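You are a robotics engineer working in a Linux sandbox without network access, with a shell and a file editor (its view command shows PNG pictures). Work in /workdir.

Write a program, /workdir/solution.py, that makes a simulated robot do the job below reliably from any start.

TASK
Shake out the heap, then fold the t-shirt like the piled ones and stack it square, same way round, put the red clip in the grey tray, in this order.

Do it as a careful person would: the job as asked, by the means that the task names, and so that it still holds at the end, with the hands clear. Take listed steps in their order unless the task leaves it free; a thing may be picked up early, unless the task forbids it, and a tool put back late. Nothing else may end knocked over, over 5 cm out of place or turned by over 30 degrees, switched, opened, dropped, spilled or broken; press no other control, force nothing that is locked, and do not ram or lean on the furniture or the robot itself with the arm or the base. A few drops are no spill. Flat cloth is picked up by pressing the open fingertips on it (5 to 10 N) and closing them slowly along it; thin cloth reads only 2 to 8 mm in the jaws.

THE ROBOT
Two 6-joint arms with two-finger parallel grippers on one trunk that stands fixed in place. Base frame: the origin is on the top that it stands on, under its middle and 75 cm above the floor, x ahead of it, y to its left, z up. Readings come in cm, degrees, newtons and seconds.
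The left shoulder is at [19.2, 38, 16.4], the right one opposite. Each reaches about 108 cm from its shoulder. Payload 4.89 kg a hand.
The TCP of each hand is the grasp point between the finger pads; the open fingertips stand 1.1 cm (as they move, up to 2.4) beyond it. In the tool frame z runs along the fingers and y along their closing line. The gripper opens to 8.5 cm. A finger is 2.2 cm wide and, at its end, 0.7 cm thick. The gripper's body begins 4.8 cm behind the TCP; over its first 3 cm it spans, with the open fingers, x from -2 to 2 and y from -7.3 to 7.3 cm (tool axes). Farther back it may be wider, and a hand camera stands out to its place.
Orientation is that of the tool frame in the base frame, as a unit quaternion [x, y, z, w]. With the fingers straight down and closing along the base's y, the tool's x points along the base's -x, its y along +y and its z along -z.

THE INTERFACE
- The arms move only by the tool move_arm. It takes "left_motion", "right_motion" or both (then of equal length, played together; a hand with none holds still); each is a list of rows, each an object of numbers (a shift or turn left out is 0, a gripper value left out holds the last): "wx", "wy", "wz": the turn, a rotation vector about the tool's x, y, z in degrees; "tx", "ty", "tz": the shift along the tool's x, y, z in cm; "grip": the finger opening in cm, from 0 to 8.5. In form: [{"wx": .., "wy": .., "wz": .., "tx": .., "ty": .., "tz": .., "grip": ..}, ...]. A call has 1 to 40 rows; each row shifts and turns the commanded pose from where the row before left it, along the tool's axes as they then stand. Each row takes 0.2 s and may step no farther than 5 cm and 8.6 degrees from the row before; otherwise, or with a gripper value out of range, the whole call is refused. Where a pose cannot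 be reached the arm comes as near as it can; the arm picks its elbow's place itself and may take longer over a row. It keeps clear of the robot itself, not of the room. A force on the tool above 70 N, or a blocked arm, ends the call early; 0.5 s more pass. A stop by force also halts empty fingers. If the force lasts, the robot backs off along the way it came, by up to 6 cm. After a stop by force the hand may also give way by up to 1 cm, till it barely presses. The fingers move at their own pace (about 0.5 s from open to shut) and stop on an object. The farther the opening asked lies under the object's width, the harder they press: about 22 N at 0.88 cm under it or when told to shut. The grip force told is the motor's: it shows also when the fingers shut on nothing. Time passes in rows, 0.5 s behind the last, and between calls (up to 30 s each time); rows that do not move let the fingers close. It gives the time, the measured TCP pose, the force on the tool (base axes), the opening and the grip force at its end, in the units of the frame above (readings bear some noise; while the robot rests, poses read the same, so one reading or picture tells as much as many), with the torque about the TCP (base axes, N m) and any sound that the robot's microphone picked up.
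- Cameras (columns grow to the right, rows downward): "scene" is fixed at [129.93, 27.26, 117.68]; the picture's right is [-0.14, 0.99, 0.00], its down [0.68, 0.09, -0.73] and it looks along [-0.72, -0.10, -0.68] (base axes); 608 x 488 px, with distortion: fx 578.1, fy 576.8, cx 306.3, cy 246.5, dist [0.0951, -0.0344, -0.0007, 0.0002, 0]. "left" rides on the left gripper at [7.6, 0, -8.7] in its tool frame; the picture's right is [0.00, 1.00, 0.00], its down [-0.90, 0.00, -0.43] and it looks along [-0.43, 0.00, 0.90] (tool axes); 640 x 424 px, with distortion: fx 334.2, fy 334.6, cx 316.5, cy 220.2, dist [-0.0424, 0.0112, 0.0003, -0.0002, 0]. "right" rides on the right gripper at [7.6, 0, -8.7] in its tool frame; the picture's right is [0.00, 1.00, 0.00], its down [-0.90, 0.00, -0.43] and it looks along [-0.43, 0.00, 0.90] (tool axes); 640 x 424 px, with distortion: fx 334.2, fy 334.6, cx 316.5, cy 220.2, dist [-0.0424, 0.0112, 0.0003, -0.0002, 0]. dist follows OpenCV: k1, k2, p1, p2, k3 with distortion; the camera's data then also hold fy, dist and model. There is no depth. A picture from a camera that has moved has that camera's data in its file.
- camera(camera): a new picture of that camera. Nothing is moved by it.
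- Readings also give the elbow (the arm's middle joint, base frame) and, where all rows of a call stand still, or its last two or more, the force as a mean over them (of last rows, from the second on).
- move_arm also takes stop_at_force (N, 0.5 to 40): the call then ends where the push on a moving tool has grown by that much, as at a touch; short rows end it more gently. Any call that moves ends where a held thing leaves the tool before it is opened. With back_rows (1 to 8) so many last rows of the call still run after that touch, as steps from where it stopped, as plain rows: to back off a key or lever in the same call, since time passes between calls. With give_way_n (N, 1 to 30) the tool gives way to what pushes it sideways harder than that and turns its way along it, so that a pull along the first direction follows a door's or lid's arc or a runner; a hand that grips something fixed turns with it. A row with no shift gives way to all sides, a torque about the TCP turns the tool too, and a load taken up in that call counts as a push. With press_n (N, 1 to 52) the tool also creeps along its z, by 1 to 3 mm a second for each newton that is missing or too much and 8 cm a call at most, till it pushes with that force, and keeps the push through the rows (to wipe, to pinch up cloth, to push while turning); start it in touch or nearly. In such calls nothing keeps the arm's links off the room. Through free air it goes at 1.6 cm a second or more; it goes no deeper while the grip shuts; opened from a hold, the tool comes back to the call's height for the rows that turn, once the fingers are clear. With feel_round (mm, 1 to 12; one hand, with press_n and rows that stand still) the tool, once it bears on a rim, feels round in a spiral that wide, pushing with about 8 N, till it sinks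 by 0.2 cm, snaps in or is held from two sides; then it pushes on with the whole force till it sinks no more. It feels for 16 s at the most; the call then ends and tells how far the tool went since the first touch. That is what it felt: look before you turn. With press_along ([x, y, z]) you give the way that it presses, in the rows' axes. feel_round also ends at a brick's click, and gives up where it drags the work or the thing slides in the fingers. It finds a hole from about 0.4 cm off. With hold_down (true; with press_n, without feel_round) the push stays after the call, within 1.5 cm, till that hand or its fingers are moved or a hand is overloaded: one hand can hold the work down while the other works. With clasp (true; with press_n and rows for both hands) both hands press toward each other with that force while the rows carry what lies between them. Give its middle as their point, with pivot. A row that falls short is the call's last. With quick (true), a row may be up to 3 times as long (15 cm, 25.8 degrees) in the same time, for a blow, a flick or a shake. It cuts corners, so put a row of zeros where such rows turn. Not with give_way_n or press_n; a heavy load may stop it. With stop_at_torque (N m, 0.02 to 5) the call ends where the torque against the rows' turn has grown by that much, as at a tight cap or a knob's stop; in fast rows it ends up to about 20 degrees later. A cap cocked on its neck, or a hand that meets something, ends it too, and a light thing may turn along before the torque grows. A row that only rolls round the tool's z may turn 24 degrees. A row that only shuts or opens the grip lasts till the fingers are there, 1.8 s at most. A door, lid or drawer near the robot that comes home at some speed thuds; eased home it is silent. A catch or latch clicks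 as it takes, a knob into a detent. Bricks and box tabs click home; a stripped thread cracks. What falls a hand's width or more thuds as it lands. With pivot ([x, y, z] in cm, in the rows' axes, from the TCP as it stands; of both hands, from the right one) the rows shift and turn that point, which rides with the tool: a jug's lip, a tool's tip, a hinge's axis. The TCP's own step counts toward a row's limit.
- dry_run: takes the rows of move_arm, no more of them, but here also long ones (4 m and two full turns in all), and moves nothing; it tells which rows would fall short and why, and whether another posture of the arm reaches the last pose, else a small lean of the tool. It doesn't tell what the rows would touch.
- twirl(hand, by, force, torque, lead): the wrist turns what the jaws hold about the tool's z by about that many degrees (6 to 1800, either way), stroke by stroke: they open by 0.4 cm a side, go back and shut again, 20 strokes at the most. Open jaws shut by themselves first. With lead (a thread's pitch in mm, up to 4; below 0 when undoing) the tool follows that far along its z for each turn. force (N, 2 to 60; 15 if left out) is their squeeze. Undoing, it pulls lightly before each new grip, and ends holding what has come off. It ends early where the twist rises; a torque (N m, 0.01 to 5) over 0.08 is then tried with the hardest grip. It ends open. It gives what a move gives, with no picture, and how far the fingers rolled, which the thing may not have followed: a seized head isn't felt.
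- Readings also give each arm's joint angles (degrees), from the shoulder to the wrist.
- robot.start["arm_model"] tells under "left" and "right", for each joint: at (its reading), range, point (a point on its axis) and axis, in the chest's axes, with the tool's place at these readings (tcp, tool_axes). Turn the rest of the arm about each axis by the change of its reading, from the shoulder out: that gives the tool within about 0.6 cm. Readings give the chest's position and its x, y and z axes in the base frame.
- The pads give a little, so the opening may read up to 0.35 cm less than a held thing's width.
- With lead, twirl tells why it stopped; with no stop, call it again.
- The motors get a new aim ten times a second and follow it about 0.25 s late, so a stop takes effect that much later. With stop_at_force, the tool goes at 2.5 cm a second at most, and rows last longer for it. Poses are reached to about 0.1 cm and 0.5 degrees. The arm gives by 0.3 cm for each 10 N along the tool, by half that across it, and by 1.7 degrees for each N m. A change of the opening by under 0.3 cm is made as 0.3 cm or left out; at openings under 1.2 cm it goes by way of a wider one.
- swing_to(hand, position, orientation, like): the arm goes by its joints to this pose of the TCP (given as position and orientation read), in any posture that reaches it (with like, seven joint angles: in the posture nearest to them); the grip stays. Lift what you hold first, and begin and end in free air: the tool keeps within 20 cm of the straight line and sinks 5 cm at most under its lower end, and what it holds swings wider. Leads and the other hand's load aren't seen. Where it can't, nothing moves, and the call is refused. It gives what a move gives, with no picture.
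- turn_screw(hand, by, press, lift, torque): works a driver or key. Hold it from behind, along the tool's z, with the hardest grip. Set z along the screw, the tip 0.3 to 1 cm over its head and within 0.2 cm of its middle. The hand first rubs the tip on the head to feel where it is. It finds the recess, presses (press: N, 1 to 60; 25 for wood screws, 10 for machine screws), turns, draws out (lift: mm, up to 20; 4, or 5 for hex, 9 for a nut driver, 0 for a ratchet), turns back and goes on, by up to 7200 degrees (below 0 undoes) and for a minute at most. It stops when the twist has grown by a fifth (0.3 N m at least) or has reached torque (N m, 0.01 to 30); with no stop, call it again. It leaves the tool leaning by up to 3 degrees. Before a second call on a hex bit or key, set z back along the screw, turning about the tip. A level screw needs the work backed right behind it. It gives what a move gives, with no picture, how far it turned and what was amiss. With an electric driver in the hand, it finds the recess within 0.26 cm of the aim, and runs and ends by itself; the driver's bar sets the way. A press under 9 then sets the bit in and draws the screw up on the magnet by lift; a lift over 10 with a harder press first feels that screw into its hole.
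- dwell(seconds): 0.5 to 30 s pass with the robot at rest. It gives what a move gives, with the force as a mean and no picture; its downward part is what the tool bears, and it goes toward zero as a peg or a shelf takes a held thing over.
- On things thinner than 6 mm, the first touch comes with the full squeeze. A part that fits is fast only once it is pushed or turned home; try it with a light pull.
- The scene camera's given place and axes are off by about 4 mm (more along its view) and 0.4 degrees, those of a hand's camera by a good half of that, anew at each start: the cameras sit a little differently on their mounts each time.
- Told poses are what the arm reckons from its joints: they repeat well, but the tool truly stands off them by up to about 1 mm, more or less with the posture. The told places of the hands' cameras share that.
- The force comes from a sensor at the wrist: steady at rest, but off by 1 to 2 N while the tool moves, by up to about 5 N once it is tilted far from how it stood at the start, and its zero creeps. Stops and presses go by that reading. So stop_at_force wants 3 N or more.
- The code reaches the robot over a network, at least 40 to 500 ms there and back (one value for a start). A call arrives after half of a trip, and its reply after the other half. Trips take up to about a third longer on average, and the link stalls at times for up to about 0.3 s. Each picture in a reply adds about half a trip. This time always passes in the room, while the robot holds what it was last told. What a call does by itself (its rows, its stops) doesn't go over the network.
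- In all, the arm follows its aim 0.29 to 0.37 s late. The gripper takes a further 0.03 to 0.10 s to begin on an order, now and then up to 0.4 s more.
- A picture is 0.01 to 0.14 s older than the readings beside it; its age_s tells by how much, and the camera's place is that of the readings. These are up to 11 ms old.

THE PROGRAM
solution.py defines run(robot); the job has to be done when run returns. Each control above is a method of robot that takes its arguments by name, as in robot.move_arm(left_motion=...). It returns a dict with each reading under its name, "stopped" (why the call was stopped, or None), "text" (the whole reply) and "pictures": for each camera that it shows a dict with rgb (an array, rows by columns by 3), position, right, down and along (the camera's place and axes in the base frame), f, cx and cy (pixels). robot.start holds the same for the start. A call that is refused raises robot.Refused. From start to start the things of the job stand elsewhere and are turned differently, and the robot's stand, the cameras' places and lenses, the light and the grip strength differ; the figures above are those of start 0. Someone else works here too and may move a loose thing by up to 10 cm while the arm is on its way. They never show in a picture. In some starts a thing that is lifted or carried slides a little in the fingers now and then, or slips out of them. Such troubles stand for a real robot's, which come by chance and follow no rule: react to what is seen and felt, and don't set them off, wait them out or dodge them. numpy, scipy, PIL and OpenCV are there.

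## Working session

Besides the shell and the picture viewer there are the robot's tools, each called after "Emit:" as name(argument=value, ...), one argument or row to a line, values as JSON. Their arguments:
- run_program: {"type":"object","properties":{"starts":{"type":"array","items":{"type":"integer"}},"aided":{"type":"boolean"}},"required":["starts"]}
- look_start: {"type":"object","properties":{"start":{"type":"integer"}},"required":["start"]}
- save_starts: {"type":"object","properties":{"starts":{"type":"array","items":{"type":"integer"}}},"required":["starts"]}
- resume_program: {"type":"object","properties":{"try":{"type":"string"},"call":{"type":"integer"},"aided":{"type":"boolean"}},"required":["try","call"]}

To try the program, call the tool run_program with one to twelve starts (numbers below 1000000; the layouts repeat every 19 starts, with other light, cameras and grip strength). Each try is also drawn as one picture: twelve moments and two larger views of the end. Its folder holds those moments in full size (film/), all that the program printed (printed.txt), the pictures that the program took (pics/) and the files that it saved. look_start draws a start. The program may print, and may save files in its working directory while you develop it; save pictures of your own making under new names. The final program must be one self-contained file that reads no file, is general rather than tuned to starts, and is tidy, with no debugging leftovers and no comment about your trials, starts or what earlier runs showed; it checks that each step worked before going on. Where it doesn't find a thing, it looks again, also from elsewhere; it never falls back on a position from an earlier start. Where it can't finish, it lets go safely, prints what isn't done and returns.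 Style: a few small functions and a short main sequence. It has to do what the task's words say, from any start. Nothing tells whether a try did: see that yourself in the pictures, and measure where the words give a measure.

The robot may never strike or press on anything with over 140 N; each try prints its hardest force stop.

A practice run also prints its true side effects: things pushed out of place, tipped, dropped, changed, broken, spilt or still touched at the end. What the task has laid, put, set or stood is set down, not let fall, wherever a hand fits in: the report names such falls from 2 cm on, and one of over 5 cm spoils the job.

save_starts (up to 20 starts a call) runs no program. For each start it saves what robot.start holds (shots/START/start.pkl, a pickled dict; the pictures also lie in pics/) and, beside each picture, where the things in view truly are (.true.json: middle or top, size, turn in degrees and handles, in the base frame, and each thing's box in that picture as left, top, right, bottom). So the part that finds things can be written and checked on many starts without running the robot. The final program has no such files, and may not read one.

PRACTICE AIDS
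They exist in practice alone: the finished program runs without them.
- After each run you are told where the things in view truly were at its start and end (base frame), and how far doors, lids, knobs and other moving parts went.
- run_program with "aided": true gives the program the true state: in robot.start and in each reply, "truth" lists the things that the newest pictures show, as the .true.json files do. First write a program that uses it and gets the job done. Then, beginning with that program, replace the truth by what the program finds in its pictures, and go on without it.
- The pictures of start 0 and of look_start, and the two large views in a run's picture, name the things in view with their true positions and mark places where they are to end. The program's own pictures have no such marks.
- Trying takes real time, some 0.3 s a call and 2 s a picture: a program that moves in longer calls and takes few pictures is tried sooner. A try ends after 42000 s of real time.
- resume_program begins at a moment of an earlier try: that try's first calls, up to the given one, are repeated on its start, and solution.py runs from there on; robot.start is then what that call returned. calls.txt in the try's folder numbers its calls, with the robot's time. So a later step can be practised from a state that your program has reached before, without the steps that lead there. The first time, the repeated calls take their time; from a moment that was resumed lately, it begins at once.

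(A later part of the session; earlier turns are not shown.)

```bash
cd /workdir/dev; wc -l *.py; cat main.py; cat core.py
```

```text
     7 b1.py
    22 b2.py
     6 b3.py
     6 b4.py
     8 b5.py
    85 clip.py
    47 coll.py
   239 core.py
    13 crop.py
    29 debug.py
    10 e1.py
   245 e2.py
    20 e3.py
     7 e4.py
    17 e5.py
    87 e6.py
    10 e7.py
     4 e8.py
     4 ed.py
    28 exp.py
    13 finals.py
   211 find.py
   115 fold.py
    86 grip.py
    27 kin.py
    25 layouts.py
   261 lib.py
   261 lib_old.py
    50 main.py
    27 mock.py
    15 mont.py
     8 off.py
    17 orth.py
     7 pic.py
    16 seq.py
    24 sim.py
   244 spread.py
    84 survey.py
    27 t1.py
    13 t10.py
     5 t11.py
    16 t2.py
    17 t3.py
     9 t4.py
    14 t5.py
    16 t6.py
     9 t7.py
     9 t8.py
    12 t9.py
     8 tops.py
     3 truth030.py
  2543 total


# ---------------------------------------------------------------- the job

def put_down(arms, room):
    """Lowers whatever is held onto the free part of the table, opens and clears the hands."""
    hands = [h for h in HANDS if 0.08 < arms.width(h) and arms.last[h + '_grasp_force'] > 3 and arms.aim[h][2] > 5]
    with suppress(Trouble):
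        arms.go(**{h: arms.at(h, (0, 0, max(0, 14 - arms.aim[h][2]))) for h in hands or HANDS})
        if hands:
            half = np.clip(arms.apart() / 2, 7, 14) if len(hands) == 2 else 0
            spot = np.array([room.edge - 18, room.middle])
            arms.go(**{h: [pair(spot, z, 0, half)[h] for z in (np.clip(arms.aim[h][2], 14, 40), 4)] if h in hands else PARK[h] for h in HANDS})
            arms.go(**{h: arms.at(h, (0, 0, -3.5)) for h in hands}, options={'stop_at_force': 4})
    with suppress(Trouble):
        arms.go(**{h: [arms.at(h, (0, 0, up), 5) for up in (0.3, 0.6, 0.9, max(1, 16 - arms.aim[h][2]))] for h in HANDS})
    for by in ((0, 0, 0), (8, 0, 0), (0, 0, 10), (8, 0, -5)):
        for hand in sorted(HANDS, key=lambda h: -arms.aim[h][0]):
            with suppress(Trouble):
                if norm(arms.aim[hand][:3] - PARK[hand][:3]) > 1:
                    arms.go(**{hand: [arms.at(hand, by), PARK[hand]]})


def do_shirt(arms, room):
    for attempt in range(ATTEMPTS):
        try:
            if attempt:
                room = survey_again(arms, room)
                unstack(arms, room)
                put_down(arms, room)
            return stack(arms, room, *fold(arms, room, spread_out(arms, room, attempt % 3 > 0)))
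        except (Trouble, ValueError) as trouble:
            print('This attempt at the shirt failed:', trouble)
            say('TROUBLE', trouble)
            put_down(arms, room)
    raise Trouble('the shirt is not folded and stacked')


def run(robot):
    arms = Arms(Logged(robot))
    try:
        room = survey(arms)
    except (Trouble, ValueError) as trouble:
        return print('Nothing is done:', trouble)
    for job in (do_shirt, stow_clip):
        try:
            job(arms, room)
        except (Trouble, ValueError) as trouble:
            print('Not done:', trouble)
    put_down(arms, room)
"""Shakes out a t-shirt, folds it like the piled ones, stacks it on them and puts the clip in the tray.

Lengths are in cm and angles in degrees, in the base frame.
"""
from contextlib import suppress
from typing import NamedTuple

import cv2
import numpy as np
from scipy import ndimage
from scipy.spatial.transform import Rotation as Rot
from scipy.stats import theilslopes

HANDS = ('left', 'right')
SIDE = {'left': 1, 'right': -1}
OTHER = {'left': 'right', 'right': 'left'}
BASE = {'left': np.array([6.0, 42.0]), 'right': np.array([6.0, -42.0])}
DOWN = Rot.from_quat([0, 1, 0, 0])
TIP = 2.47                      # shut fingertips beyond the TCP
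EYE = np.array([7.6, 0, -8.7])  # hand camera in the tool frame
EYE_TILT = 25.5                 # between its view and the fingers
HEM_X = 11.0                    # where the hem of the spread shirt lies
NEAREST = 13.2                  # x of the nearest pinch in front of the camera pole
LENGTH, WIDTH = 43.2, 31.4      # of the shirt's body as it lies
ATTEMPTS = 9                    # at the shirt, each from the heap on


class Trouble(Exception):
    """A step did not work."""


def unit(deg):
    return np.array([np.cos(np.radians(deg)), np.sin(np.radians(deg))])


def heading(v):
    return float(np.degrees(np.arctan2(v[1], v[0])))


def norm(v):
    return float(np.linalg.norm(v))


# ---------------------------------------------------------------- arms

def pose(xy, z, yaw, lean=(0, 0), grip=np.nan):
    """Fingertip place, yaw, the way the fingers point off the vertical (degrees), opening."""
    return np.array([xy[0], xy[1], z, yaw, lean[0], lean[1], grip], float)


def rotation(q):
    return Rot.from_rotvec([q[5], -q[4], 0], degrees=True) * Rot.from_euler('z', q[3], degrees=True) * DOWN


def tool(q):
    R = rotation(q)
    return q[:3] - R.apply([0, 0, TIP]), R


def touching(xy, z, yaw, lean, grip):
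    """The pose in which the lowest corner of the fingertips is at height z."""
    q = pose(xy, 0, yaw, lean, grip)
    short = TIP - np.interp(grip, [2, 3, 4, 5, 7, 8.5], [2.47, 2.42, 2.3, 2.14, 1.68, 1.13])
    corners = [(i * 1.1, j * (grip / 2 + 0.7), -short) for i in (-1, 1) for j in (-1, 1)]
    q[2] = z - rotation(q).apply(corners)[:, 2].min()
    return q


def overhead(xy, z, yaw=0, tilt=0):
    """The pose in which the hand camera looks down from (xy, z), tilted toward the yaw."""
    q = pose(xy, z, yaw, (tilt - EYE_TILT) * unit(yaw), 8.5)
    q[:3] += rotation(q).apply([0, 0, TIP] - EYE)
    return q


def pair(middle, z, angle, half, ahead=0, aside=0, inward=4):
    """Both hands side by side, facing the angle, their jaws closing along it."""
    u, v = unit(angle), unit(angle + 90)
    return {h: pose(middle + SIDE[h] * half * v, z, angle - 90 * SIDE[h], ahead * u + (aside - SIDE[h] * inward) * v) for h in HANDS}


def elbow_room(hand, q):
    """Below zero where the elbow would come near the wall behind, or the wrist near the shoulder."""
    p, R = tool(q)
    mirror = np.array([1, -SIDE[hand], 1])
    z = R.apply([0, 0, 1]) * mirror
    d = p * mirror - 24.2 * z - (6, -42, 16.4)
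    r = np.hypot(d[0], d[1])
    if r < 14:
        return -1
    u = np.r_[unit(heading(d) - np.degrees(np.arcsin(13.3 / r))), 0]
    n = np.array([-u[1], u[0], 0])
    a = np.cross(z, n)
    w = d - 10 * a / norm(a)
    span = np.hypot(w @ u, w[2])
    if span < 17:
        return -1
    rise = np.arctan2(w[2], w @ u) + np.arccos(min(1, (42.5 ** 2 + span ** 2 - 39.2 ** 2) / (85 * span)))
    return 27.5 + 42.5 * np.cos(rise) * u[0] + min(-4 * n[0], 18 * n[0]) - 6.2 * abs(u[0])


def leaned(hand, q, deg):
    """The pose with the fingers pointing that much more toward the arm's base."""
    return q + np.r_[0, 0, 0, 0, deg * unit(heading(BASE[hand] - q[:2])), 0]


def lean_needed(hand, q):
    return next((deg for deg in range(0, 50, 2) if elbow_room(hand, leaned(hand, q, deg)) >= 0), 50)


def keep_clear(hand, path):
    """Leans the tool, smoothly, wherever the elbow needs room."""
    i = np.arange(len(path))
    need = (np.array([lean_needed(hand, q) for q in path]) - 5 * abs(i[:, None] - i)).max(1)
    return [leaned(hand, q, deg) for q, deg in zip(path, need)]


def subdivide(paths, step, turn):
    """Splits the legs of the hands' paths, all at the same moments, into short rows."""
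    out = {h: path[:1] for h, path in paths.items()}
    for k in range(1, len(next(iter(paths.values())))):
        legs = [(tool(path[k - 1]), tool(path[k]), path[k] - path[k - 1]) for path in paths.values()]
        n = max(max(norm(b[0] - a[0]) / step, (abs(d[3]) + norm(d[4:6])) / turn) for a, b, d in legs)
        n = max(1, int(np.ceil(n)))
        for h, path in paths.items():
            out[h] += [np.r_[path[k - 1][:6] + (path[k] - path[k - 1])[:6] * (i + 1) / n, path[k][6]] for i in range(n)]
    return out


def row(a, b, grip):
    shift = a[1].inv().apply(b[0] - a[0])
    turn = (a[1].inv() * b[1]).as_rotvec(degrees=True)
    out = dict(zip(('tx', 'ty', 'tz', 'wx', 'wy', 'wz'), map(float, np.r_[shift, turn])))
    return out if np.isnan(grip) else dict(out, grip=float(grip))


class Arms:
    """Moves the hands by poses, and keeps the last readings."""

    def __init__(self, robot):
        self.robot, self.last = robot, robot.start
        self.aim = {h: self.measured(h) for h in HANDS}

    def measured(self, hand):
        R = Rot.from_quat(self.last[hand + '_orientation'])
        z = R.apply([0, 0, 1])
        lean = np.degrees(np.arccos(np.clip(-z[2], -1, 1))) * unit(heading(z))
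        x = (Rot.from_rotvec([-lean[1], lean[0], 0], degrees=True) * R).apply([-1, 0, 0])
        joints = self.last[hand + '_joint angles']
        near = SIDE[hand] * (joints[6] - joints[0])
        p = self.last[hand + '_position'] + TIP * z
        return pose(p, p[2], near + (heading(x) - near + 180) % 360 - 180, lean)

    def at(self, hand, by=(0, 0, 0), grip=np.nan):
        return np.r_[self.aim[hand][:3] + by, self.aim[hand][3:6], grip]

    def width(self, hand):
        return self.last[hand + '_width']

    def holds(self, hand):
        return 0.08 < self.width(hand) < 2.0

    def apart(self):
        return norm((self.aim['left'] - self.aim['right'])[:3])

    def force(self, hand):
        return np.array(self.last[hand + '_wrist_force'], float)

    def go(self, step=4.6, turn=8.0, options=None, **ways):
        """Moves through the waypoints; both hands reach their k-th waypoints together."""
        ways = {h: [self.aim[h]] + (list(w) if np.ndim(w) == 2 else [w]) for h, w in ways.items()}
        count = max(map(len, ways.values()))
        paths = subdivide({h: w + w[-1:] * (count - len(w)) for h, w in ways.items()}, step, turn)
        paths = {h: path[:1] + keep_clear(h, path[1:]) for h, path in paths.items()}
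        self.play(subdivide(paths, step + 0.3, turn + 0.4), **(options or {}))

    def together(self, *pairs, **how):
        self.go(**{h: [p[h] for p in pairs] for h in HANDS}, **how)

    def play(self, paths, **options):
        rows = {h: [row(tool(a), tool(b), b[6]) for a, b in zip(path, path[1:])] for h, path in paths.items()}
        count = len(next(iter(rows.values())))
        for first in range(0, count, 40):
            try:
                self.last = self.robot.move_arm(**{h + '_motion': r[first:first + 40] for h, r in rows.items()}, **options)
            except self.robot.Refused as refusal:
                raise Trouble(refusal)
            self.aim.update({h: path[min(first + 40, count)] for h, path in paths.items()})
            off = {h: norm(self.measured(h)[:3] - self.aim[h][:3]) for h in paths}
            short = 'out of reach' in self.last['text'] or max(off.values()) > 1.5
            self.aim.update({h: self.measured(h) for h in paths if self.last['stopped'] or short or off[h] > 0.3 + 0.03 * norm(self.force(h))})
            if self.last['stopped'] and 'stop_at_force' in options:
                return
            if self.last['stopped'] or short:
                raise Trouble(self.last['stopped'] or 'an arm fell short')

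    def look(self, camera):
        return Picture(self.robot.camera(camera=camera)['pictures'][camera])


# ---------------------------------------------------------------- pictures

class Picture:
    def __init__(self, p):
        self.rgb, self.eye = p['rgb'], np.array(p['position'], float)
        self.axes = np.array([p['right'], p['down'], p['along']], float)
        self.K = np.array([[p['f'], 0, p['cx']], [0, p.get('fy', p['f']), p['cy']], [0, 0, 1]])
        self.dist = np.array(p.get('dist', np.zeros(5)), float)

    def project(self, points):
        c = (np.asarray(points, float) - self.eye) @ self.axes.T
        x, y = np.moveaxis(c[..., :2] / np.maximum(c[..., 2:], 1e-3), -1, 0)
        r2 = np.minimum(x * x + y * y, 2.0)
        k1, k2, p1, p2, k3 = self.dist
        g = 1 + r2 * (k1 + r2 * (k2 + r2 * k3))
        u = x * g + 2 * p1 * x * y + p2 * (r2 + 2 * x * x)
        v = y * g + p1 * (r2 + 2 * y * y) + 2 * p2 * x * y
        return np.stack([u, v], -1) * self.K.diagonal()[:2] + self.K[:2, 2]

    def rays(self, pixels):
        n = cv2.undistortPoints(np.asarray(pixels, float).reshape(-1, 1, 2), self.K, self.dist).reshape(-1, 2)
        d = np.c_[n, np.ones(len(n))] @ self.axes
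        return d / np.linalg.norm(d, axis=1, keepdims=True)

    def on_plane(self, pixels, z):
        d = self.rays(pixels)
        return (self.eye + d * (z - self.eye[2]) / d[:, 2:])[:, :2]

    def sample(self, xy, z):
        """The colours at a grid of places at height z."""
        uv = self.project(np.dstack([xy, np.full(xy.shape[:2], z)])).astype(np.float32)
        return cv2.remap(self.rgb, uv[..., 0], uv[..., 1], cv2.INTER_CUBIC)


def teal(rgb):
    r, g, b = np.moveaxis(cv2.GaussianBlur(rgb.astype(np.float32), (0, 0), 0.8), -1, 0)
    return (g - r > 0.2 * (g + r) + 2) & (b < 1.22 * g + 2) & (b > 0.6 * g)
```

```bash
cd /workdir/dev; cat find.py survey.py grip.py
```

```text
def grid(xs, ys, cell):
    return np.dstack(np.meshgrid(np.arange(*xs, cell), np.arange(*ys, cell), indexing='ij'))


def blobs(mask, least):
    """The connected parts of a mask that have that many cells, largest first."""
    count, labels, stats, _ = cv2.connectedComponentsWithStats(cv2.morphologyEx(mask.astype(np.uint8), cv2.MORPH_OPEN, np.ones((3, 3))))
    return [labels == i for i in sorted(range(1, count), key=lambda i: -stats[i, 4]) if stats[i, 4] >= least]


class Box(NamedTuple):
    middle: np.ndarray
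    angle: float
    length: float
    width: float
    top: float = 0.0

    def place(self, s, t):
        return self.middle + s * unit(self.angle) + t * unit(self.angle + 90)

    def distance(self, points):
        """From the rim; below zero inside."""
        d = np.asarray(points) - self.middle
        s, t = abs(d @ unit(self.angle)) - self.length / 2, abs(d @ unit(self.angle + 90)) - self.width / 2
        return np.hypot(np.maximum(s, 0), np.maximum(t, 0)) + np.minimum(np.maximum(s, t), 0)


def box_round(points):
    middle, (a, b), angle = cv2.minAreaRect(np.float32(points))
    return Box(np.array(middle), (angle + 90 * (b > a) + 90) % 180 - 90, max(a, b), min(a, b))


def garments(picture):
    """Each teal thing that the picture shows in full: its places on the table, and whether it is a folded one."""
    xy = grid((-5, 62), (-70, 95), 0.3)
    rgb = picture.sample(xy, 3.0)
    unseen = cv2.dilate((rgb.max(2) == 0).astype(np.uint8), np.ones((7, 7))) > 0
    for blob in blobs(teal(rgb), 80 / 0.3 ** 2):
        if not (blob & unseen).any():
            box = box_round(xy[blob])
            shade = cv2.GaussianBlur(rgb[..., 1].astype(np.float32), (0, 0), 1.5)[cv2.erode(blob.astype(np.uint8), np.ones((13, 13))) > 0]
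            filled = blob.sum() * 0.3 ** 2 / (box.length * box.width)
            yield xy[blob], bool(filled > 0.84 and shade.size and shade.std() < 0.1 * shade.mean())


def pile_in(picture, near, top):
    """The top shirt of the pile, with its angle from the collar to the folded edge."""
    xy = grid((near[0] - 20, near[0] + 20), (near[1] - 20, near[1] + 20), 0.15)
    found = blobs(teal(picture.sample(xy, top - 0.6)), 200 / 0.15 ** 2)
    if not found:
        return None
    points = xy[found[0]]
    box = box_round(points)
    for _ in range(2):
        s, t = (points - box.middle) @ unit(box.angle), (points - box.middle) @ unit(box.angle + 90)
        cuts = np.linspace(-0.3, 0.3, 9) * box.length
        lo, hi = np.array([(t[abs(s - c) < 0.4].min(), t[abs(s - c) < 0.4].max()) for c in cuts]).T
        slope, shift = np.polyfit(cuts, (lo + hi) / 2, 1)
        box = Box(box.place((s.max() + s.min()) / 2, shift), box.angle + np.degrees(np.arctan(slope)), np.ptp(s), np.median(hi - lo), top)

    def unevenness(sign):
        st = grid((box.length / 2 - 7, box.length / 2 - 1.5), (-5, 5), 0.2)
        shade = picture.sample(box.place(sign * st[..., :1], st[..., 1:]), top)[..., 1].astype(np.float32)
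        shade = cv2.GaussianBlur(shade - shade.mean(1, keepdims=True), (0, 0), 2) / shade.mean()
        return (shade - shade.mean(0)).std()
    say('pile ends', round(unevenness(-1), 3), round(unevenness(1), 3))
    return box if unevenness(-1) > unevenness(1) else box._replace(angle=box.angle + 180)


def table_edge(picture):
    """How far ahead the table ends."""
    xy = grid((34, 66), (picture.eye[1] - 16, picture.eye[1] + 16), 0.2)
    rgb = picture.sample(xy, 0)
    blue = np.ma.median(np.ma.array(rgb[..., 2] / (rgb[..., :2].mean(2) + 1), mask=teal(rgb)), 1)
    blue = blue.filled(blue[:10].mean() if blue[:10].count() else blue.min())
    step = np.convolve(blue, np.r_[np.ones(6), -np.ones(6)], 'valid')
    return float(xy[abs(step).argmax() + 6, 0, 0])


def clip_in(picture):
    xy = grid((picture.eye[0] - 35, picture.eye[0] + 20), (picture.eye[1] - 45, picture.eye[1] + 45), 0.1)
    r, g, b = np.moveaxis(cv2.GaussianBlur(picture.sample(xy, 2.0).astype(np.float32), (0, 0), 1), -1, 0)
    boxes = [box_round(xy[blob]) for blob in blobs((r > 1.9 * g + 4) & (r > 1.9 * b + 4), 500)]
    return next((box for box in boxes if 3 < box.length < 9 and 1.2 < box.width < 5), None)


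def tray_in(picture, edge):
    """The grey square with a sharp rim on all four sides."""
    cell, half = 0.25, 4.7
    xy = grid((4, edge), (picture.eye[1] - 40, picture.eye[1] + 40), cell)
    rgb = cv2.GaussianBlur(picture.sample(xy, 3.2).astype(np.float32), (0, 0), 0.8) + 4
    blue = rgb[..., 2] / rgb[..., 0]
    plain = (abs(np.log(rgb[..., 1] / rgb[..., 0])) < 0.2) & (rgb[..., 0] > 0.33 * np.percentile(rgb[..., 0], 90))
    grey = plain & (blue > 1.3 * np.percentile(blue[plain], 25))
    possible = (xy[..., 0] < edge - half) & (np.linalg.norm(xy - BASE['left'], axis=2) > 11)
    shade = np.log(rgb[..., 0])
    gx, gy = np.gradient(shade)
    k = grid((-8, 8.01), (-8, 8.01), cell)
    best = (0, None)
    for angle in range(0, 90, 3):
        def mean(image, where):
            return cv2.filter2D(image.astype(np.float32), -1, (where / where.sum()).astype(np.float32))
        sides = []
        for a in range(angle, angle + 360, 90):
            out, along = k @ unit(a), k @ unit(a + 90)
            rim = np.minimum(abs(gx * unit(a)[0] + gy * unit(a)[1]), 0.2)
            sides.append(mean(rim, (abs(out - half) < 0.5) & (abs(along) < half - 1)))
        inside = np.maximum(abs(k @ unit(angle)), abs(k @ unit(angle + 90)))
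        score = possible * np.min(sides, 0) * np.clip(mean(grey, inside < half) - 0.5 * mean(grey, abs(inside - half - 1.6) < 0.6), 0, 1)
        i = np.unravel_index(score.argmax(), score.shape)
        best = max(best, (score[i], Box(xy[i], angle, 2 * half + 0.6, 2 * half + 0.6)), key=lambda e: e[0])
    say('tray score', round(float(best[0]), 3))
    return best[1] if best[0] > 0.03 else None


def hidden_by(pile, picture, xy, z):
    """The places at height z that the picture shows the pile at."""
    on_top = picture.eye[:2] + (xy - picture.eye[:2]) * (picture.eye[2] - pile.top) / (picture.eye[2] - z)
    return np.minimum(pile.distance(xy), pile.distance(on_top)) < 1.0


class Outline:
    """The shirt's shape on the table, with s along the angle and t to the left of it."""

    def __init__(self, picture, pile, origin, angle, z=0.4):
        self.origin, self.angle = np.array(origin, float), angle
        st = grid((-12, 55), (-34, 34), 0.2)
        xy = self.place(st[..., :1], st[..., 1:])
        found = blobs(teal(picture.sample(xy, z)) & ~hidden_by(pile, picture, xy, z), 150 / 0.2 ** 2)
        if not found:
            raise Trouble('the shirt is not where it was laid')
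        self.s, self.t = st[found[0]].T
        self.area = len(self.s) * 0.2 ** 2

    def place(self, s, t):
        return self.origin + s * unit(self.angle) + t * unit(self.angle + 90)

    def side(self, s, sign):
        """How far the cloth reaches to one side at s."""
        return (sign * self.t[abs(self.s - s) < 0.5]).max(initial=-34)

    def start(self, t):
        """Where the cloth begins at t."""
        return self.s[abs(self.t - t) < 0.5].min(initial=55)

    def end(self, t):
        return self.s[abs(self.t - t) < 0.5].max(initial=-12)

    def corner(self, sign):
        """The near corner on one side."""
        return np.c_[self.s, self.t][(0.9 * sign * self.t - self.s).argmax()]


def cornered(picture, pile, shirt):
    """The outline in the frame of the line between its two near corners."""
    for _ in range(2):
        left, right = shirt.corner(1), shirt.corner(-1)
        shirt = Outline(picture, pile, shirt.place(*(left + right) / 2), shirt.angle + heading(left - right) - 90)
    return shirt


def squared(picture, pile, origin, angle, stretch, z=0.4):
    """The outline in the frame of its own middle line and near end."""
    for _ in range(2):
        o = Outline(picture, pile, origin, angle, z)
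        start = np.median([o.start(t) for t in (-6, -3, 0, 3, 6)])
        s = start + np.linspace(*stretch, 12)
        slope, shift = theilslopes([(o.side(v, 1) - o.side(v, -1)) / 2 for v in s], s, method='joint')[:2]
        origin, angle = o.place(start, shift + slope * start), angle + np.degrees(np.arctan(slope))
    return Outline(picture, pile, origin, angle, z)


def shows_front(picture, shirt):
    """Whether the front's low neckline runs across the cloth, well short of the shirt's end."""
    st = grid((22, 48), (-3.5, 3.5), 0.1)
    rgb = picture.sample(shirt.place(st[..., :1], st[..., 1:]), 0.3)
    neck = int(np.median(teal(rgb).sum(0)))
    if neck < 150:
        raise Trouble('the collar does not lie flat')
    shade = cv2.GaussianBlur(np.log(rgb[..., 1] + 4.0), (0, 0), sigmaX=3, sigmaY=1.2)
    dark = cv2.GaussianBlur(shade, (0, 0), sigmaX=0.1, sigmaY=5) - shade

    def darkest_line(band):
        total = np.zeros(len(band))
        for column in band.T:
            total = ndimage.maximum_filter1d(total, 3) + column
        return total.max() / band.shape[1]
    say('neckline', neck, round(darkest_line(dark[neck - 85:neck - 29]) - darkest_line(dark[neck - 146:neck - 90]), 3))
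    return darkest_line(dark[neck - 85:neck - 29]) - darkest_line(dark[neck - 146:neck - 90]) > 0.022


def lowest_tip(pictures, top):
    """The point a little above the lowest tip of the cloth that hangs from top, from its silhouettes."""
    cell = 0.4
    cloud = np.stack(np.meshgrid(np.arange(-17, 17, cell), np.arange(-17, 17, cell), np.arange(-58, -10, cell), indexing='ij'), -1) + top
    inside = np.ones(cloud.shape[:3], bool)
    for picture in pictures:
        mask = cv2.dilate(cv2.morphologyEx(teal(picture.rgb).astype(np.uint8), cv2.MORPH_OPEN, np.ones((3, 3))), np.ones((5, 5)))
        u, v = np.round(picture.project(cloud[inside])).astype(int).T
        inside[inside] = np.pad(mask, 1)[np.clip(v + 1, 0, mask.shape[0] + 1), np.clip(u + 1, 0, mask.shape[1] + 1)]
    labels, count = ndimage.label(inside)
    if not count:
        raise Trouble('no cloth hangs from the hand')
    points = cloud[labels == np.bincount(labels[inside]).argmax()]
    tip = points[points[:, 2].argmin()]
    for rise in (0.4, 1.2, 2.0):
        ring = points[(abs(points[:, 2] - points[:, 2].min() - rise) < 0.3) & (np.linalg.norm(points[:, :2] - tip[:2], axis=1) < 2)]
        tip = ring.mean(0) if len(ring) else tip
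    return tip


# ---------------------------------------------------------------- the work place

class Room(NamedTuple):
    edge: float           # x of the table's front edge
    pile: Box
    others: list          # the tray and the clip
    lane: Box = None      # from the middle of the spread shirt's hem toward its collar
    middle: float = None  # y of the free part of the table

    def gap(self, points):
        """How far the points are from the pile's board and the other things."""
        board = self.pile._replace(length=self.pile.length + 6, width=self.pile.width + 6)
        return np.min([board.distance(points)] + [thing.distance(points) - 0.7 for thing in self.others], 0)


PARK = {'left': pose((38, 26), 25, -45), 'right': pose((38, -22), 22, 45)}


def view(arms, xy, z=62, hand='left'):
    """A picture from above, the other hand out of the way."""
    low = arms.aim[hand][2] < 20
    arms.go(**{hand: [PARK[hand]] * int(low) + [overhead(xy, z)], OTHER[hand]: PARK[OTHER[hand]]})
    return arms.look(hand)


def search(arms, find, what, *views):
    for args in views:
        found = find(view(arms, *args))
        if found is not None:
            return found
    raise Trouble(f'{what} was not found')


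def measure_pile(arms, near, top):
    views = [((max(near[0] + dx, 32), near[1] + dy), z, 'right') for dx, dy, z in ((4, 0, 48), (7, 4, 55), (7, -8, 55))]
    return search(arms, lambda p: pile_in(p, near, top), 'the pile', *views)


def feel_height(arms, xy):
    lean = (-25, 0)
    arms.go(right=touching(xy, 16, 0, lean, 0))
    arms.go(right=touching(xy, 0.5, 0, lean, 0), options={'stop_at_force': 3})
    top = arms.aim['right'][2] - touching(xy, 0, 0, lean, 0)[2]
    arms.go(right=arms.at('right', (3, 0, 16)))
    return top


def plan(room):
    """Lays the work out so that the shirt, and the fingers at its rim, stay clearest of the things."""
    edge = room.edge

    def crowding(points):
        return (np.maximum(0.8 - room.gap(points), 0) ** 2).sum()

    def lane_cost(lane):
        pinches = np.array([lane.place(s, t) for s in (1, 3, 29.5, 31.5) for t in (-21.5, 21.5)])
        return crowding(pinches) + np.maximum(pinches[:, 0] + 3 - edge, 0).sum() + 0.1 * abs(lane.middle[1] - 9) + 0.3 * lane.angle
    lane = min((Box(np.array([HEM_X + 0.2 * angle, y]), angle, 0, 0) for y in np.arange(6, 13.1, 0.5) for angle in range(8)), key=lane_cost)
    rim = np.array([(x, t) for x in range(16, 28, 2) for t in (-17, 17)] + [(edge - d, t) for d in (3, 6, 9) for t in (-23, 23)])
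    return room._replace(lane=lane, middle=min(np.arange(6, 19.1, 0.5), key=lambda y: crowding(rim + (0, y)) + 0.1 * abs(y - 9)))


def survey(arms):
    arms.go(**{h: np.r_[max(arms.aim[h][0], 38), np.clip(arms.aim[h][1], *span), 32, 0, 0, 0, np.nan]
               for h, span in (('left', (26, 58)), ('right', (-40, -22)))})
    picture = view(arms, (38, 32))
    edge = table_edge(picture)
    things = [box for box in (tray_in(picture, edge), clip_in(picture)) if box]
    near = search(arms, lambda p: next((xy.mean(0) for xy, folded in garments(p) if folded), None), 'the pile',
                  ((36, -22), 55, 'right'), ((40, -42), 60, 'right'), ((38, 10),), ((38, 50),))
    pile = measure_pile(arms, near, feel_height(arms, near))
    room = plan(Room(edge, pile, things))
    say('room', round(edge, 1), pile.middle.round(1), np.round(pile[1:], 1), room.lane[:2], room.middle)
    return room


def survey_again(arms, room):
    """The room with the pile where it is now, unless the shirt blurs its outline."""
    pile = measure_pile(arms, room.pile.middle, room.pile.top)
    say('pile again', pile.middle.round(1), np.round(pile[1:], 1))
    clear = abs(pile.length - room.pile.length) < 1 and abs(pile.width - room.pile.width) < 1 and unit(pile.angle) @ unit(room.pile.angle) > 0
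    return plan(room._replace(pile=pile)) if clear else room


# ---------------------------------------------------------------- taking and laying cloth

class Hold(NamedTuple):
    """A pinch: the inner finger's place, the way to the outer one, the tool's yaw and lean; and where it is carried."""
    spot: np.ndarray
    out: np.ndarray
    yaw: float
    lean: np.ndarray
    travel: np.ndarray = None
    z: float = 0.0
    roll: float = 0.0

    def fingers(self, grip, z):
        return touching(self.spot + self.out * grip / 2, z, self.yaw, self.lean, grip)


def level_hold(hand, spot, out, yaw, **carry):
    """A pinch with both fingertips on the table, leaning no more than the elbow needs."""
    holds = [Hold(spot, out, yaw, sign * deg * unit(yaw), **carry) for deg in range(0, 46, 2) for sign in (1, -1)]
    return next((k for k in holds if all(elbow_room(hand, k.fingers(4, z)) >= 0 for z in (0, 8))), holds[0])


def make_way(left, right):
    """The right hand's pinch, leaning with the left one as far as the wrists need."""
    def wrist(hold):
        p, R = tool(hold.fingers(4, 0))
        return p - R.apply([0, 0, 22])
    along = left.lean @ unit(right.yaw) * unit(right.yaw)
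    holds = [right._replace(lean=right.lean + f * (along - right.lean)) for f in np.arange(0, 0.9, 0.1)]
    return next((k for k in holds if norm(wrist(k) - wrist(left)) > 18), holds[-1])


def pinch(arms, holds, opening=4.0, height=0.0):
    """Presses the open fingertips on the cloth and draws the outer one to the inner one."""
    for attempt in range(3):
        arms.go(**{h: k.fingers(opening, height + 5) for h, k in holds.items()})
        free = {h: arms.force(h)[2] for h in holds}
        arms.go(**{h: [k.fingers(opening, height + z) for z in (2, 0.7, 0.1)] for h, k in holds.items()})
        sink = {h: np.clip((6 + 3 * attempt - arms.force(h)[2] + free[h]) / 30, 0, 0.5) for h in holds}
        arms.go(**{h: [k.fingers(opening * f, height + 0.1 - sink[h]) for f in (1, 0.75, 0.5, 0.25, 0, 0)] for h, k in holds.items()})
        holds = {h: k._replace(spot=k.spot - 0.7 * k.out) for h, k in holds.items() if not arms.holds(h) or arms.width(h) < 0.15}
        if not holds:
            return
        arms.go(**{h: arms.at(h, (0, 0, 3), opening) for h in holds})
    raise Trouble('the fingers did not get the cloth')


def check_held(arms, *hands):
    if not all(map(arms.holds, hands or HANDS)):
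        raise Trouble('the cloth slipped out')


def let_go(arms, unroll=None, **away):
    """Opens and draws off, so that the held edge falls the way given; one hand may unroll as it rises."""
    steps = ((0.3, 0.2, 1.5), (0.8, 0.5, 3), (1.6, 1.2, 3), (3, 4, 3), (3, 8, 3))
    arms.go(**{h: [arms.at(h, (*(d * u), up), grip) + np.r_[0, 0, 0, 0, 2 * up * u * (h == unroll), 0] for d, up, grip in steps] for h, u in away.items()})


def clearance(room, hold):
    return room.gap([hold.spot, hold.spot + 4 * hold.out]).min()


def keep_off(room, hold_at, t, limit):
    """The hold nearest to t, on the way to the limit, whose fingers come down clear of the other things."""
    return max(map(hold_at, np.linspace(t, limit, 13)), key=lambda hold: min(1.2, clearance(room, hold)))


def take_edge(arms, room, shirt, t_left, t_right, facing=None, far=()):
    """Pinches the near edge of the outline, or with the far hands its far edge; returns half their distance."""
    facing = shirt.angle if facing is None else facing
    inset = max(2.3, NEAREST - shirt.place(shirt.start(t_right), t_right)[0])

    def hold(hand, t):
        s = shirt.start(t) + inset
        if hand in far:
            s = min(max(s, shirt.end(t) - 2), room.edge - 3.5 - shirt.place(0, t)[0])
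        return level_hold(hand, shirt.place(s, t), -unit(shirt.angle), facing - 90 * SIDE[hand])
    holds = {h: keep_off(room, lambda v: hold(h, v), t, t + 6 * np.sign(t_left + t_right - 2 * t)) for h, t in zip(HANDS, (t_left, t_right))}
    if any(clearance(room, k) < 0.2 or k.spot[0] > room.edge - 1.5 for k in holds.values()):
        raise Trouble('there is no room for the fingers')
    holds['right'] = make_way(holds['left'], holds['right'])
    arms.go(**{h: [np.r_[PARK[h][:3], np.clip(k.yaw, -150, 150), 0, 0, 4], k.fingers(4, 9)] for h, k in holds.items()})
    pinch(arms, holds)
    return norm(holds['left'].spot - holds['right'].spot) / 2
```

```bash
cd /workdir/dev; cat spread.py
```

```text
# ---------------------------------------------------------------- shaking out

def hanger(room, hand):
    return pose((room.edge - 8, room.lane.middle[1]), 68, -90 * SIDE[hand], (0, -45 * SIDE[hand]))


def level(hand, xy, z, swing=0, back=0, grip=np.nan):
    """The hand nearly level, pointing at (xy, z) from its own side."""
    yaw = -SIDE[hand] * (90 + swing)
    return pose(xy - back * unit(yaw), z, yaw, (90 - EYE_TILT) * unit(yaw), grip)


def shirt_in(picture, room):
    """The shirt's middle, the place that juts out farthest from its long axis, and its area."""
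    xy = grid((-5, 62), (-70, 95), 0.3)
    found = blobs(teal(picture.sample(xy, 3.0)) & ~hidden_by(room.pile, picture, xy, 3.0), 100 / 0.3 ** 2)
    if not found:
        return None
    depth = 0.3 * cv2.distanceTransform(found[0].astype(np.uint8), cv2.DIST_L2, 5)
    middle = xy[depth > 0.9 * depth.max()].mean(0)
    inner = np.vstack([middle, xy[(depth > 1.5) & (room.gap(xy) > 4) & (20 < xy[..., 0]) & (xy[..., 0] < room.edge - 5)]])
    across = (inner - middle) @ np.linalg.eigh(np.cov(xy[found[0]].T))[1][:, 0]
    return middle, inner[abs(across).argmax()], found[0].sum() * 0.3 ** 2


def grab(arms, hold, z):
    """Closes the left hand on a heap of loose cloth, with the fingertips at height z."""
    middle = hold.spot + 2 * hold.out
    arms.go(left=[touching(middle, z - dz, hold.yaw, hold.lean, grip) for dz, grip in ((0, 4), (0, 3), (0.4, 1.5), (0, 0), (0, 0))])


def lift_heap(arms, room, by_tip):
    """Takes the shirt with the left hand and hangs it up."""
    def find(picture):
        return shirt_in(picture, room)
    for attempt in range(4):
        near = search(arms, find, 'the shirt', ((38, 28),), ((38, 0),), ((38, 55),))[0]
        middle, tip, area = search(arms, find, 'the shirt', ((max(near[0] + 3, 36), min(near[1], 56)), 52), ((38, 28),))
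        xy = tip if by_tip and not attempt else middle
        say('heap', middle.round(1), tip.round(1), round(area))
        hold = Hold(xy - 2 * unit(45), unit(45), -45, np.array([0, np.clip(xy[1] - 45, 0, 22)]))
        arms.go(left=hold.fingers(4, 17))
        if xy is middle and area < 480 and attempt < 2:
            grab(arms, hold, 5.5 - 3 * attempt)
        else:
            pinch(arms, {'left': hold}, height=0.2)
        arms.go(left=arms.at('left', (0, 0, 14)))
        if arms.holds('left'):
            top = hanger(room, 'left')
            arms.go(left=[pose(((xy[0] + 46) / 2, min(xy[1], 58)), 44, -70), pose((46, (xy[1] + top[1]) / 2), 56, -90), top],
                    right=[pose((46, -28), 32, 90), level('right', top[:2], 38, 40, 18, 7)])
            return check_held(arms, 'left')
    raise Trouble('the heap could not be taken')


def take_lowest(arms, hand, drop):
    """Takes the lowest tip of what the other hand holds; returns the length of cloth between the hands."""
    top = arms.aim[OTHER[hand]][:3]
    for _ in range(3):
        pictures = []
        for swing in (40, 20, 0):
            arms.go(**{hand: level(hand, top[:2], top[2] - drop, swing, 18, 7)})
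            pictures.append(arms.look(hand))
        check_held(arms, OTHER[hand])
        tip = lowest_tip(pictures, top)
        say('tip', tip.round(1), round(norm(top - tip), 1))
        arms.go(**{hand: [level(hand, tip[:2], tip[2] + dz, 0, back, grip) for dz, back, grip in
                          ((-5, 7, 5.5), (-5, -1.8, 5.5), (-1.2, -1.8, 5.5), (-0.8, -1.8, 3), (-0.4, -1.8, 0), (-0.4, -1.8, np.nan))]})
        if arms.holds(hand):
            return norm(top - tip)
        drop = top[2] - tip[2]
        arms.go(**{hand: level(hand, tip[:2], tip[2] - 5, 0, 8, 7)})
    raise Trouble('the hanging tip could not be taken')


def hand_over(arms, room, taker, length):
    """Raises the tip just taken; the other hand comes down beside it and lets go."""
    giver, low, high = OTHER[taker], arms.at(taker), hanger(room, taker)
    ways = {taker: [], giver: []}
    for f, a in ((0.25, 45), (0.6, 90), (1, 125)):
        ways[taker].append(low + (high - low) * f)
        ways[giver].append(np.r_[ways[taker][-1][:3] + np.clip(0.75 * length, 14, 28) * np.r_[0, SIDE[giver] * unit(a)[1], unit(a)[0]], hanger(room, giver)[3:]])
    arms.go(**ways)
    check_held(arms, taker)
    away, clear = np.array([0, SIDE[giver], 1.0]), arms.at(giver, (10, 8 * SIDE[giver], 0))
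    clear[1] = np.clip(clear[1], -38, 38)
    arms.go(**{giver: [arms.at(giver, d * away, 7) for d in (0.3, 0.6, 0.9, 4)] + [clear]})
    check_held(arms, taker)


def take_two_ends(arms, room, by_tip):
    """From the heap to two far ends of the shirt, held level; returns half their distance."""
    lift_heap(arms, room, by_tip)
    hand, length = 'right', take_lowest(arms, 'right', 36 if by_tip else 25)
    for _ in range(3):
        hand_over(arms, room, hand, length)
        hand = OTHER[hand]
        length = take_lowest(arms, hand, 42)
        if length > 38:
            break
    start = {h: arms.at(h) for h in HANDS}
    end = pair(np.array([room.edge - 12, room.lane.middle[1]]), 48, 0, length / 2, inward=25)
    ways = {h: [start[h] + (end[h] - start[h]) * f for f in (1 / 3, 2 / 3, 1)] for h in HANDS}
    for a, b in zip(*(ways[h][:2] for h in HANDS)):
        gap = (a - b)[:3] * (0.85 * length / norm((a - b)[:3]) - 1) / 2
        a[:3] += gap
        b[:3] -= gap
    arms.go(**ways)
    return length / 2


def shake(arms, at, half, limit):
    """Draws the hands apart until the cloth is taut and shakes it; returns half their distance."""
    arms.together(at(half))
    if half < limit - 0.3:
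        arms.together(at(limit), step=0.35, options={'stop_at_force': 3.2})
        say('stretch', round(half, 1), round(arms.apart() / 2, 1), arms.force('left').round(1), arms.force('right').round(1))
        half = max(half, arms.apart() / 2 - 1) if arms.last['stopped'] else limit
        arms.together(at(half))
    arms.play({h: [arms.at(h, (0, 0, dz)) for dz in (0, -10, -10, 0, 0, -10, -10, 0, 0, 0)] for h in HANDS}, quick=True)
    check_held(arms)
    return half


def lay_forward(arms, room, half, first):
    """Shakes the shirt and lays it so that what hangs lowest lies nearest to the robot."""
    def at(x, z, ahead, half, inward=10):
        return pair(np.array([x, room.middle]), z, 0, half, ahead, inward=inward)
    half = shake(arms, lambda half: at(room.edge - 12, 48, 0, half, 25), half, 22)
    near, far = 13 + 0.5 * max(room.middle - 12, 0), room.edge - 3.5
    if first:
        way, step = ((near, 43, -30), (near, 41, -30), (near + 6, 32, -20), (far, 2, 0)), 3.5
    else:
        way, step = ((near, 44, -30), (near, 39, -30), (far - 8.5, 24, -10), (far, 4, 0)), 4.6
    arms.together(*(at(*point, half) for point in way), at(far - 3.5, 2, 0, half), step=step)
    let_go(arms, **{h: np.array([0.2, 0.5 * SIDE[h]]) for h in HANDS})
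    return view(arms, (38, room.middle))


def is_hem(shirt):
    """Whether the near edge is as long as the hem and ends in two square corners."""
    half = (shirt.side(1.5, 1) + shirt.side(1.5, -1)) / 2
    ends = [shirt.start(t) for t in np.linspace(2 - half, half - 2, 5)]
    flare = [(shirt.side(s, sign) - half) / s for s in (5, 8) for sign in (1, -1)]
    say('hem', shirt.origin.round(1), round(shirt.angle, 1), round(half, 1), np.round(ends, 1), np.round(flare, 2), round(shirt.area))
    return abs(2 * half - WIDTH + 1) < 3.5 and -2.5 < min(ends) and max(ends) < 1 and np.abs(flare).max() < 0.4


def take_hem(arms, room, shirt, facing=None):
    ends = (shirt.side(3, 1) - 1.7, 1.7 - shirt.side(3, -1))
    return take_edge(arms, room, shirt, *(ends if facing is None else ends[::-1]), facing) + 0.2


def take_sleeves(arms, room, shirt, slantwise=False):
    """Takes the two outer ends or, of a shirt that lies slantwise, the near sleeve and the end across from it."""
    ends, far = {'left': shirt.t.max() - 2.5, 'right': shirt.t.min() + 2.5}, HANDS
    if slantwise:
        middle = sum(ends.values()) / 2
        hand = max(HANDS, key=lambda h: (shirt.corner(SIDE[h]) - (0, middle)) @ (-1, 0.9 * SIDE[h]))
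        ends[hand], far = shirt.corner(SIDE[hand])[1] - 2.5 * SIDE[hand], [OTHER[hand]]
    half = take_edge(arms, room, shirt, *ends.values(), far=far)
    arms.go(**{h: arms.at(h, (0, 0, 15)) for h in HANDS})
    return min(half, 21)


def find_hem(arms, room, half, first):
    """From two far ends in the hands to the two corners of the hem."""
    for lays_left in range(1 + first, -1, -1):
        picture = lay_forward(arms, room, half, first)
        shirt = Outline(picture, room.pile, (10, room.middle), 0)
        hem = cornered(picture, room.pile, shirt)
        if is_hem(hem) and abs(hem.angle) < 32 and shirt.area > 600:
            return take_hem(arms, room, hem)
        if not lays_left or shirt.area < (550 if first else 680):
            break
        half, first = take_sleeves(arms, room, shirt, first), False
    raise Trouble('the hem did not come to lie open')


def lay_by_hem(arms, room, half):
    """Shakes the shirt and draws it in over the table's edge, which smooths the sleeves and the collar."""
    lane, edge = room.lane, room.edge - room.lane.middle[0]

    def at(s, z, half):
        return pair(lane.place(s, 0), z, lane.angle, half, inward=0)
    arms.together(at(edge - 14, 25, half))
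    half = shake(arms, lambda half: at(edge - 9, 53, half), half, WIDTH / 2 - 1.5)
    arms.together(*(at(s, z, half) for s, z in ((edge + 7, 44), (edge + 7, 25), (edge - 2, 10), (6.5, 6.5), (2.1, 3), (1.7, 2))))
    check_held(arms)
    let_go(arms, **{h: -0.6 * unit(lane.angle) for h in HANDS})
    arms.go(**{h: arms.at(h, (14, 0, 6)) for h in HANDS})
    return squared(view(arms, (38, lane.middle[1])), room.pile, lane.middle, lane.angle, (3, 20))


def turn_round(arms, room, half):
    """Puts the hem down a quarter turn round, changes hands, and turns on."""
    x, y = min(30.5, room.edge - 17.3), room.lane.middle[1]

    def at(x, y, z, angle, ahead=0):
        return pair(np.array([x, y]), z, angle, half, ahead)
    arms.together(at(31, y, 22, 0), at(31, y, 45, 0), at(31, 16, 45, 45, 30), at(x, 23, 45, 90, 50))
    arms.together(at(x, 24, 34, 90, 40), at(x, 24, 18, 90, 20), at(x, 8, 2, 90), step=3.5)
    let_go(arms, **{h: np.array([0, -0.6]) for h in HANDS})
    picture = view(arms, (38, 12))
    hem = cornered(picture, room.pile, Outline(picture, room.pile, (x, 5), 90))
    if not is_hem(hem):
        raise Trouble('the hem did not stay open')
    half = take_hem(arms, room, hem, facing=max(hem.angle - 180, -100))
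    arms.together(at(31, 12, 15, -90), at(31, 13, 36, -90), at(31, 12, 38, -45), at(31, y, 38, 0))
    return half


def lies_flat(shirt, room):
    """Whether the body is a full rectangle, with the sleeves and the collar beyond it."""
    sides = np.array([[shirt.side(s, sign) for sign in (1, -1)] for s in range(2, 34, 2)]) - WIDTH / 2
    ends = [shirt.start(t) for t in (-13.5, -7, 0, 7, 13.5)]
    say('flat', shirt.origin.round(1), round(shirt.angle, 1), sides.min().round(1), sides[:10].max().round(1), np.round(ends, 1), 'reach', round(shirt.t.min(), 1), round(shirt.t.max(), 1), round(shirt.s.max(), 1), round(shirt.area))
    return (sides.min() > -1.4 and sides[:10].max() < 1.4 and sides.max() > 1.5 and np.ptp(ends) < 2
            and abs(shirt.angle - room.lane.angle) < 7 and shirt.s.max() > min(41, room.edge + 1.5 - shirt.origin[0]))


def front_is_up(arms, room, shirt):
    y = shirt.place(40, 0)[1]
    arms.go(left=[pose((50, y + 14), 36, -90), overhead((room.edge + 17, y), 25, -170, 35)])
    picture = arms.look('left')
    say('face', shows_front(picture, shirt))
    arms.go(left=pose((46, y + 14), 28, -70))
    return shows_front(picture, shirt)


def spread_out(arms, room, by_tip):
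    """From the heap to a shirt that lies flat, its back up and its hem toward the robot."""
    half = find_hem(arms, room, take_two_ends(arms, room, by_tip), True)
    for _ in range(6):
        shirt = lay_by_hem(arms, room, half)
        if not lies_flat(shirt, room):
            half = find_hem(arms, room, take_sleeves(arms, room, shirt), False)
        elif front_is_up(arms, room, shirt):
            half = turn_round(arms, room, take_hem(arms, room, shirt))
        else:
            return shirt
    raise Trouble('the shirt did not come to lie flat')
```

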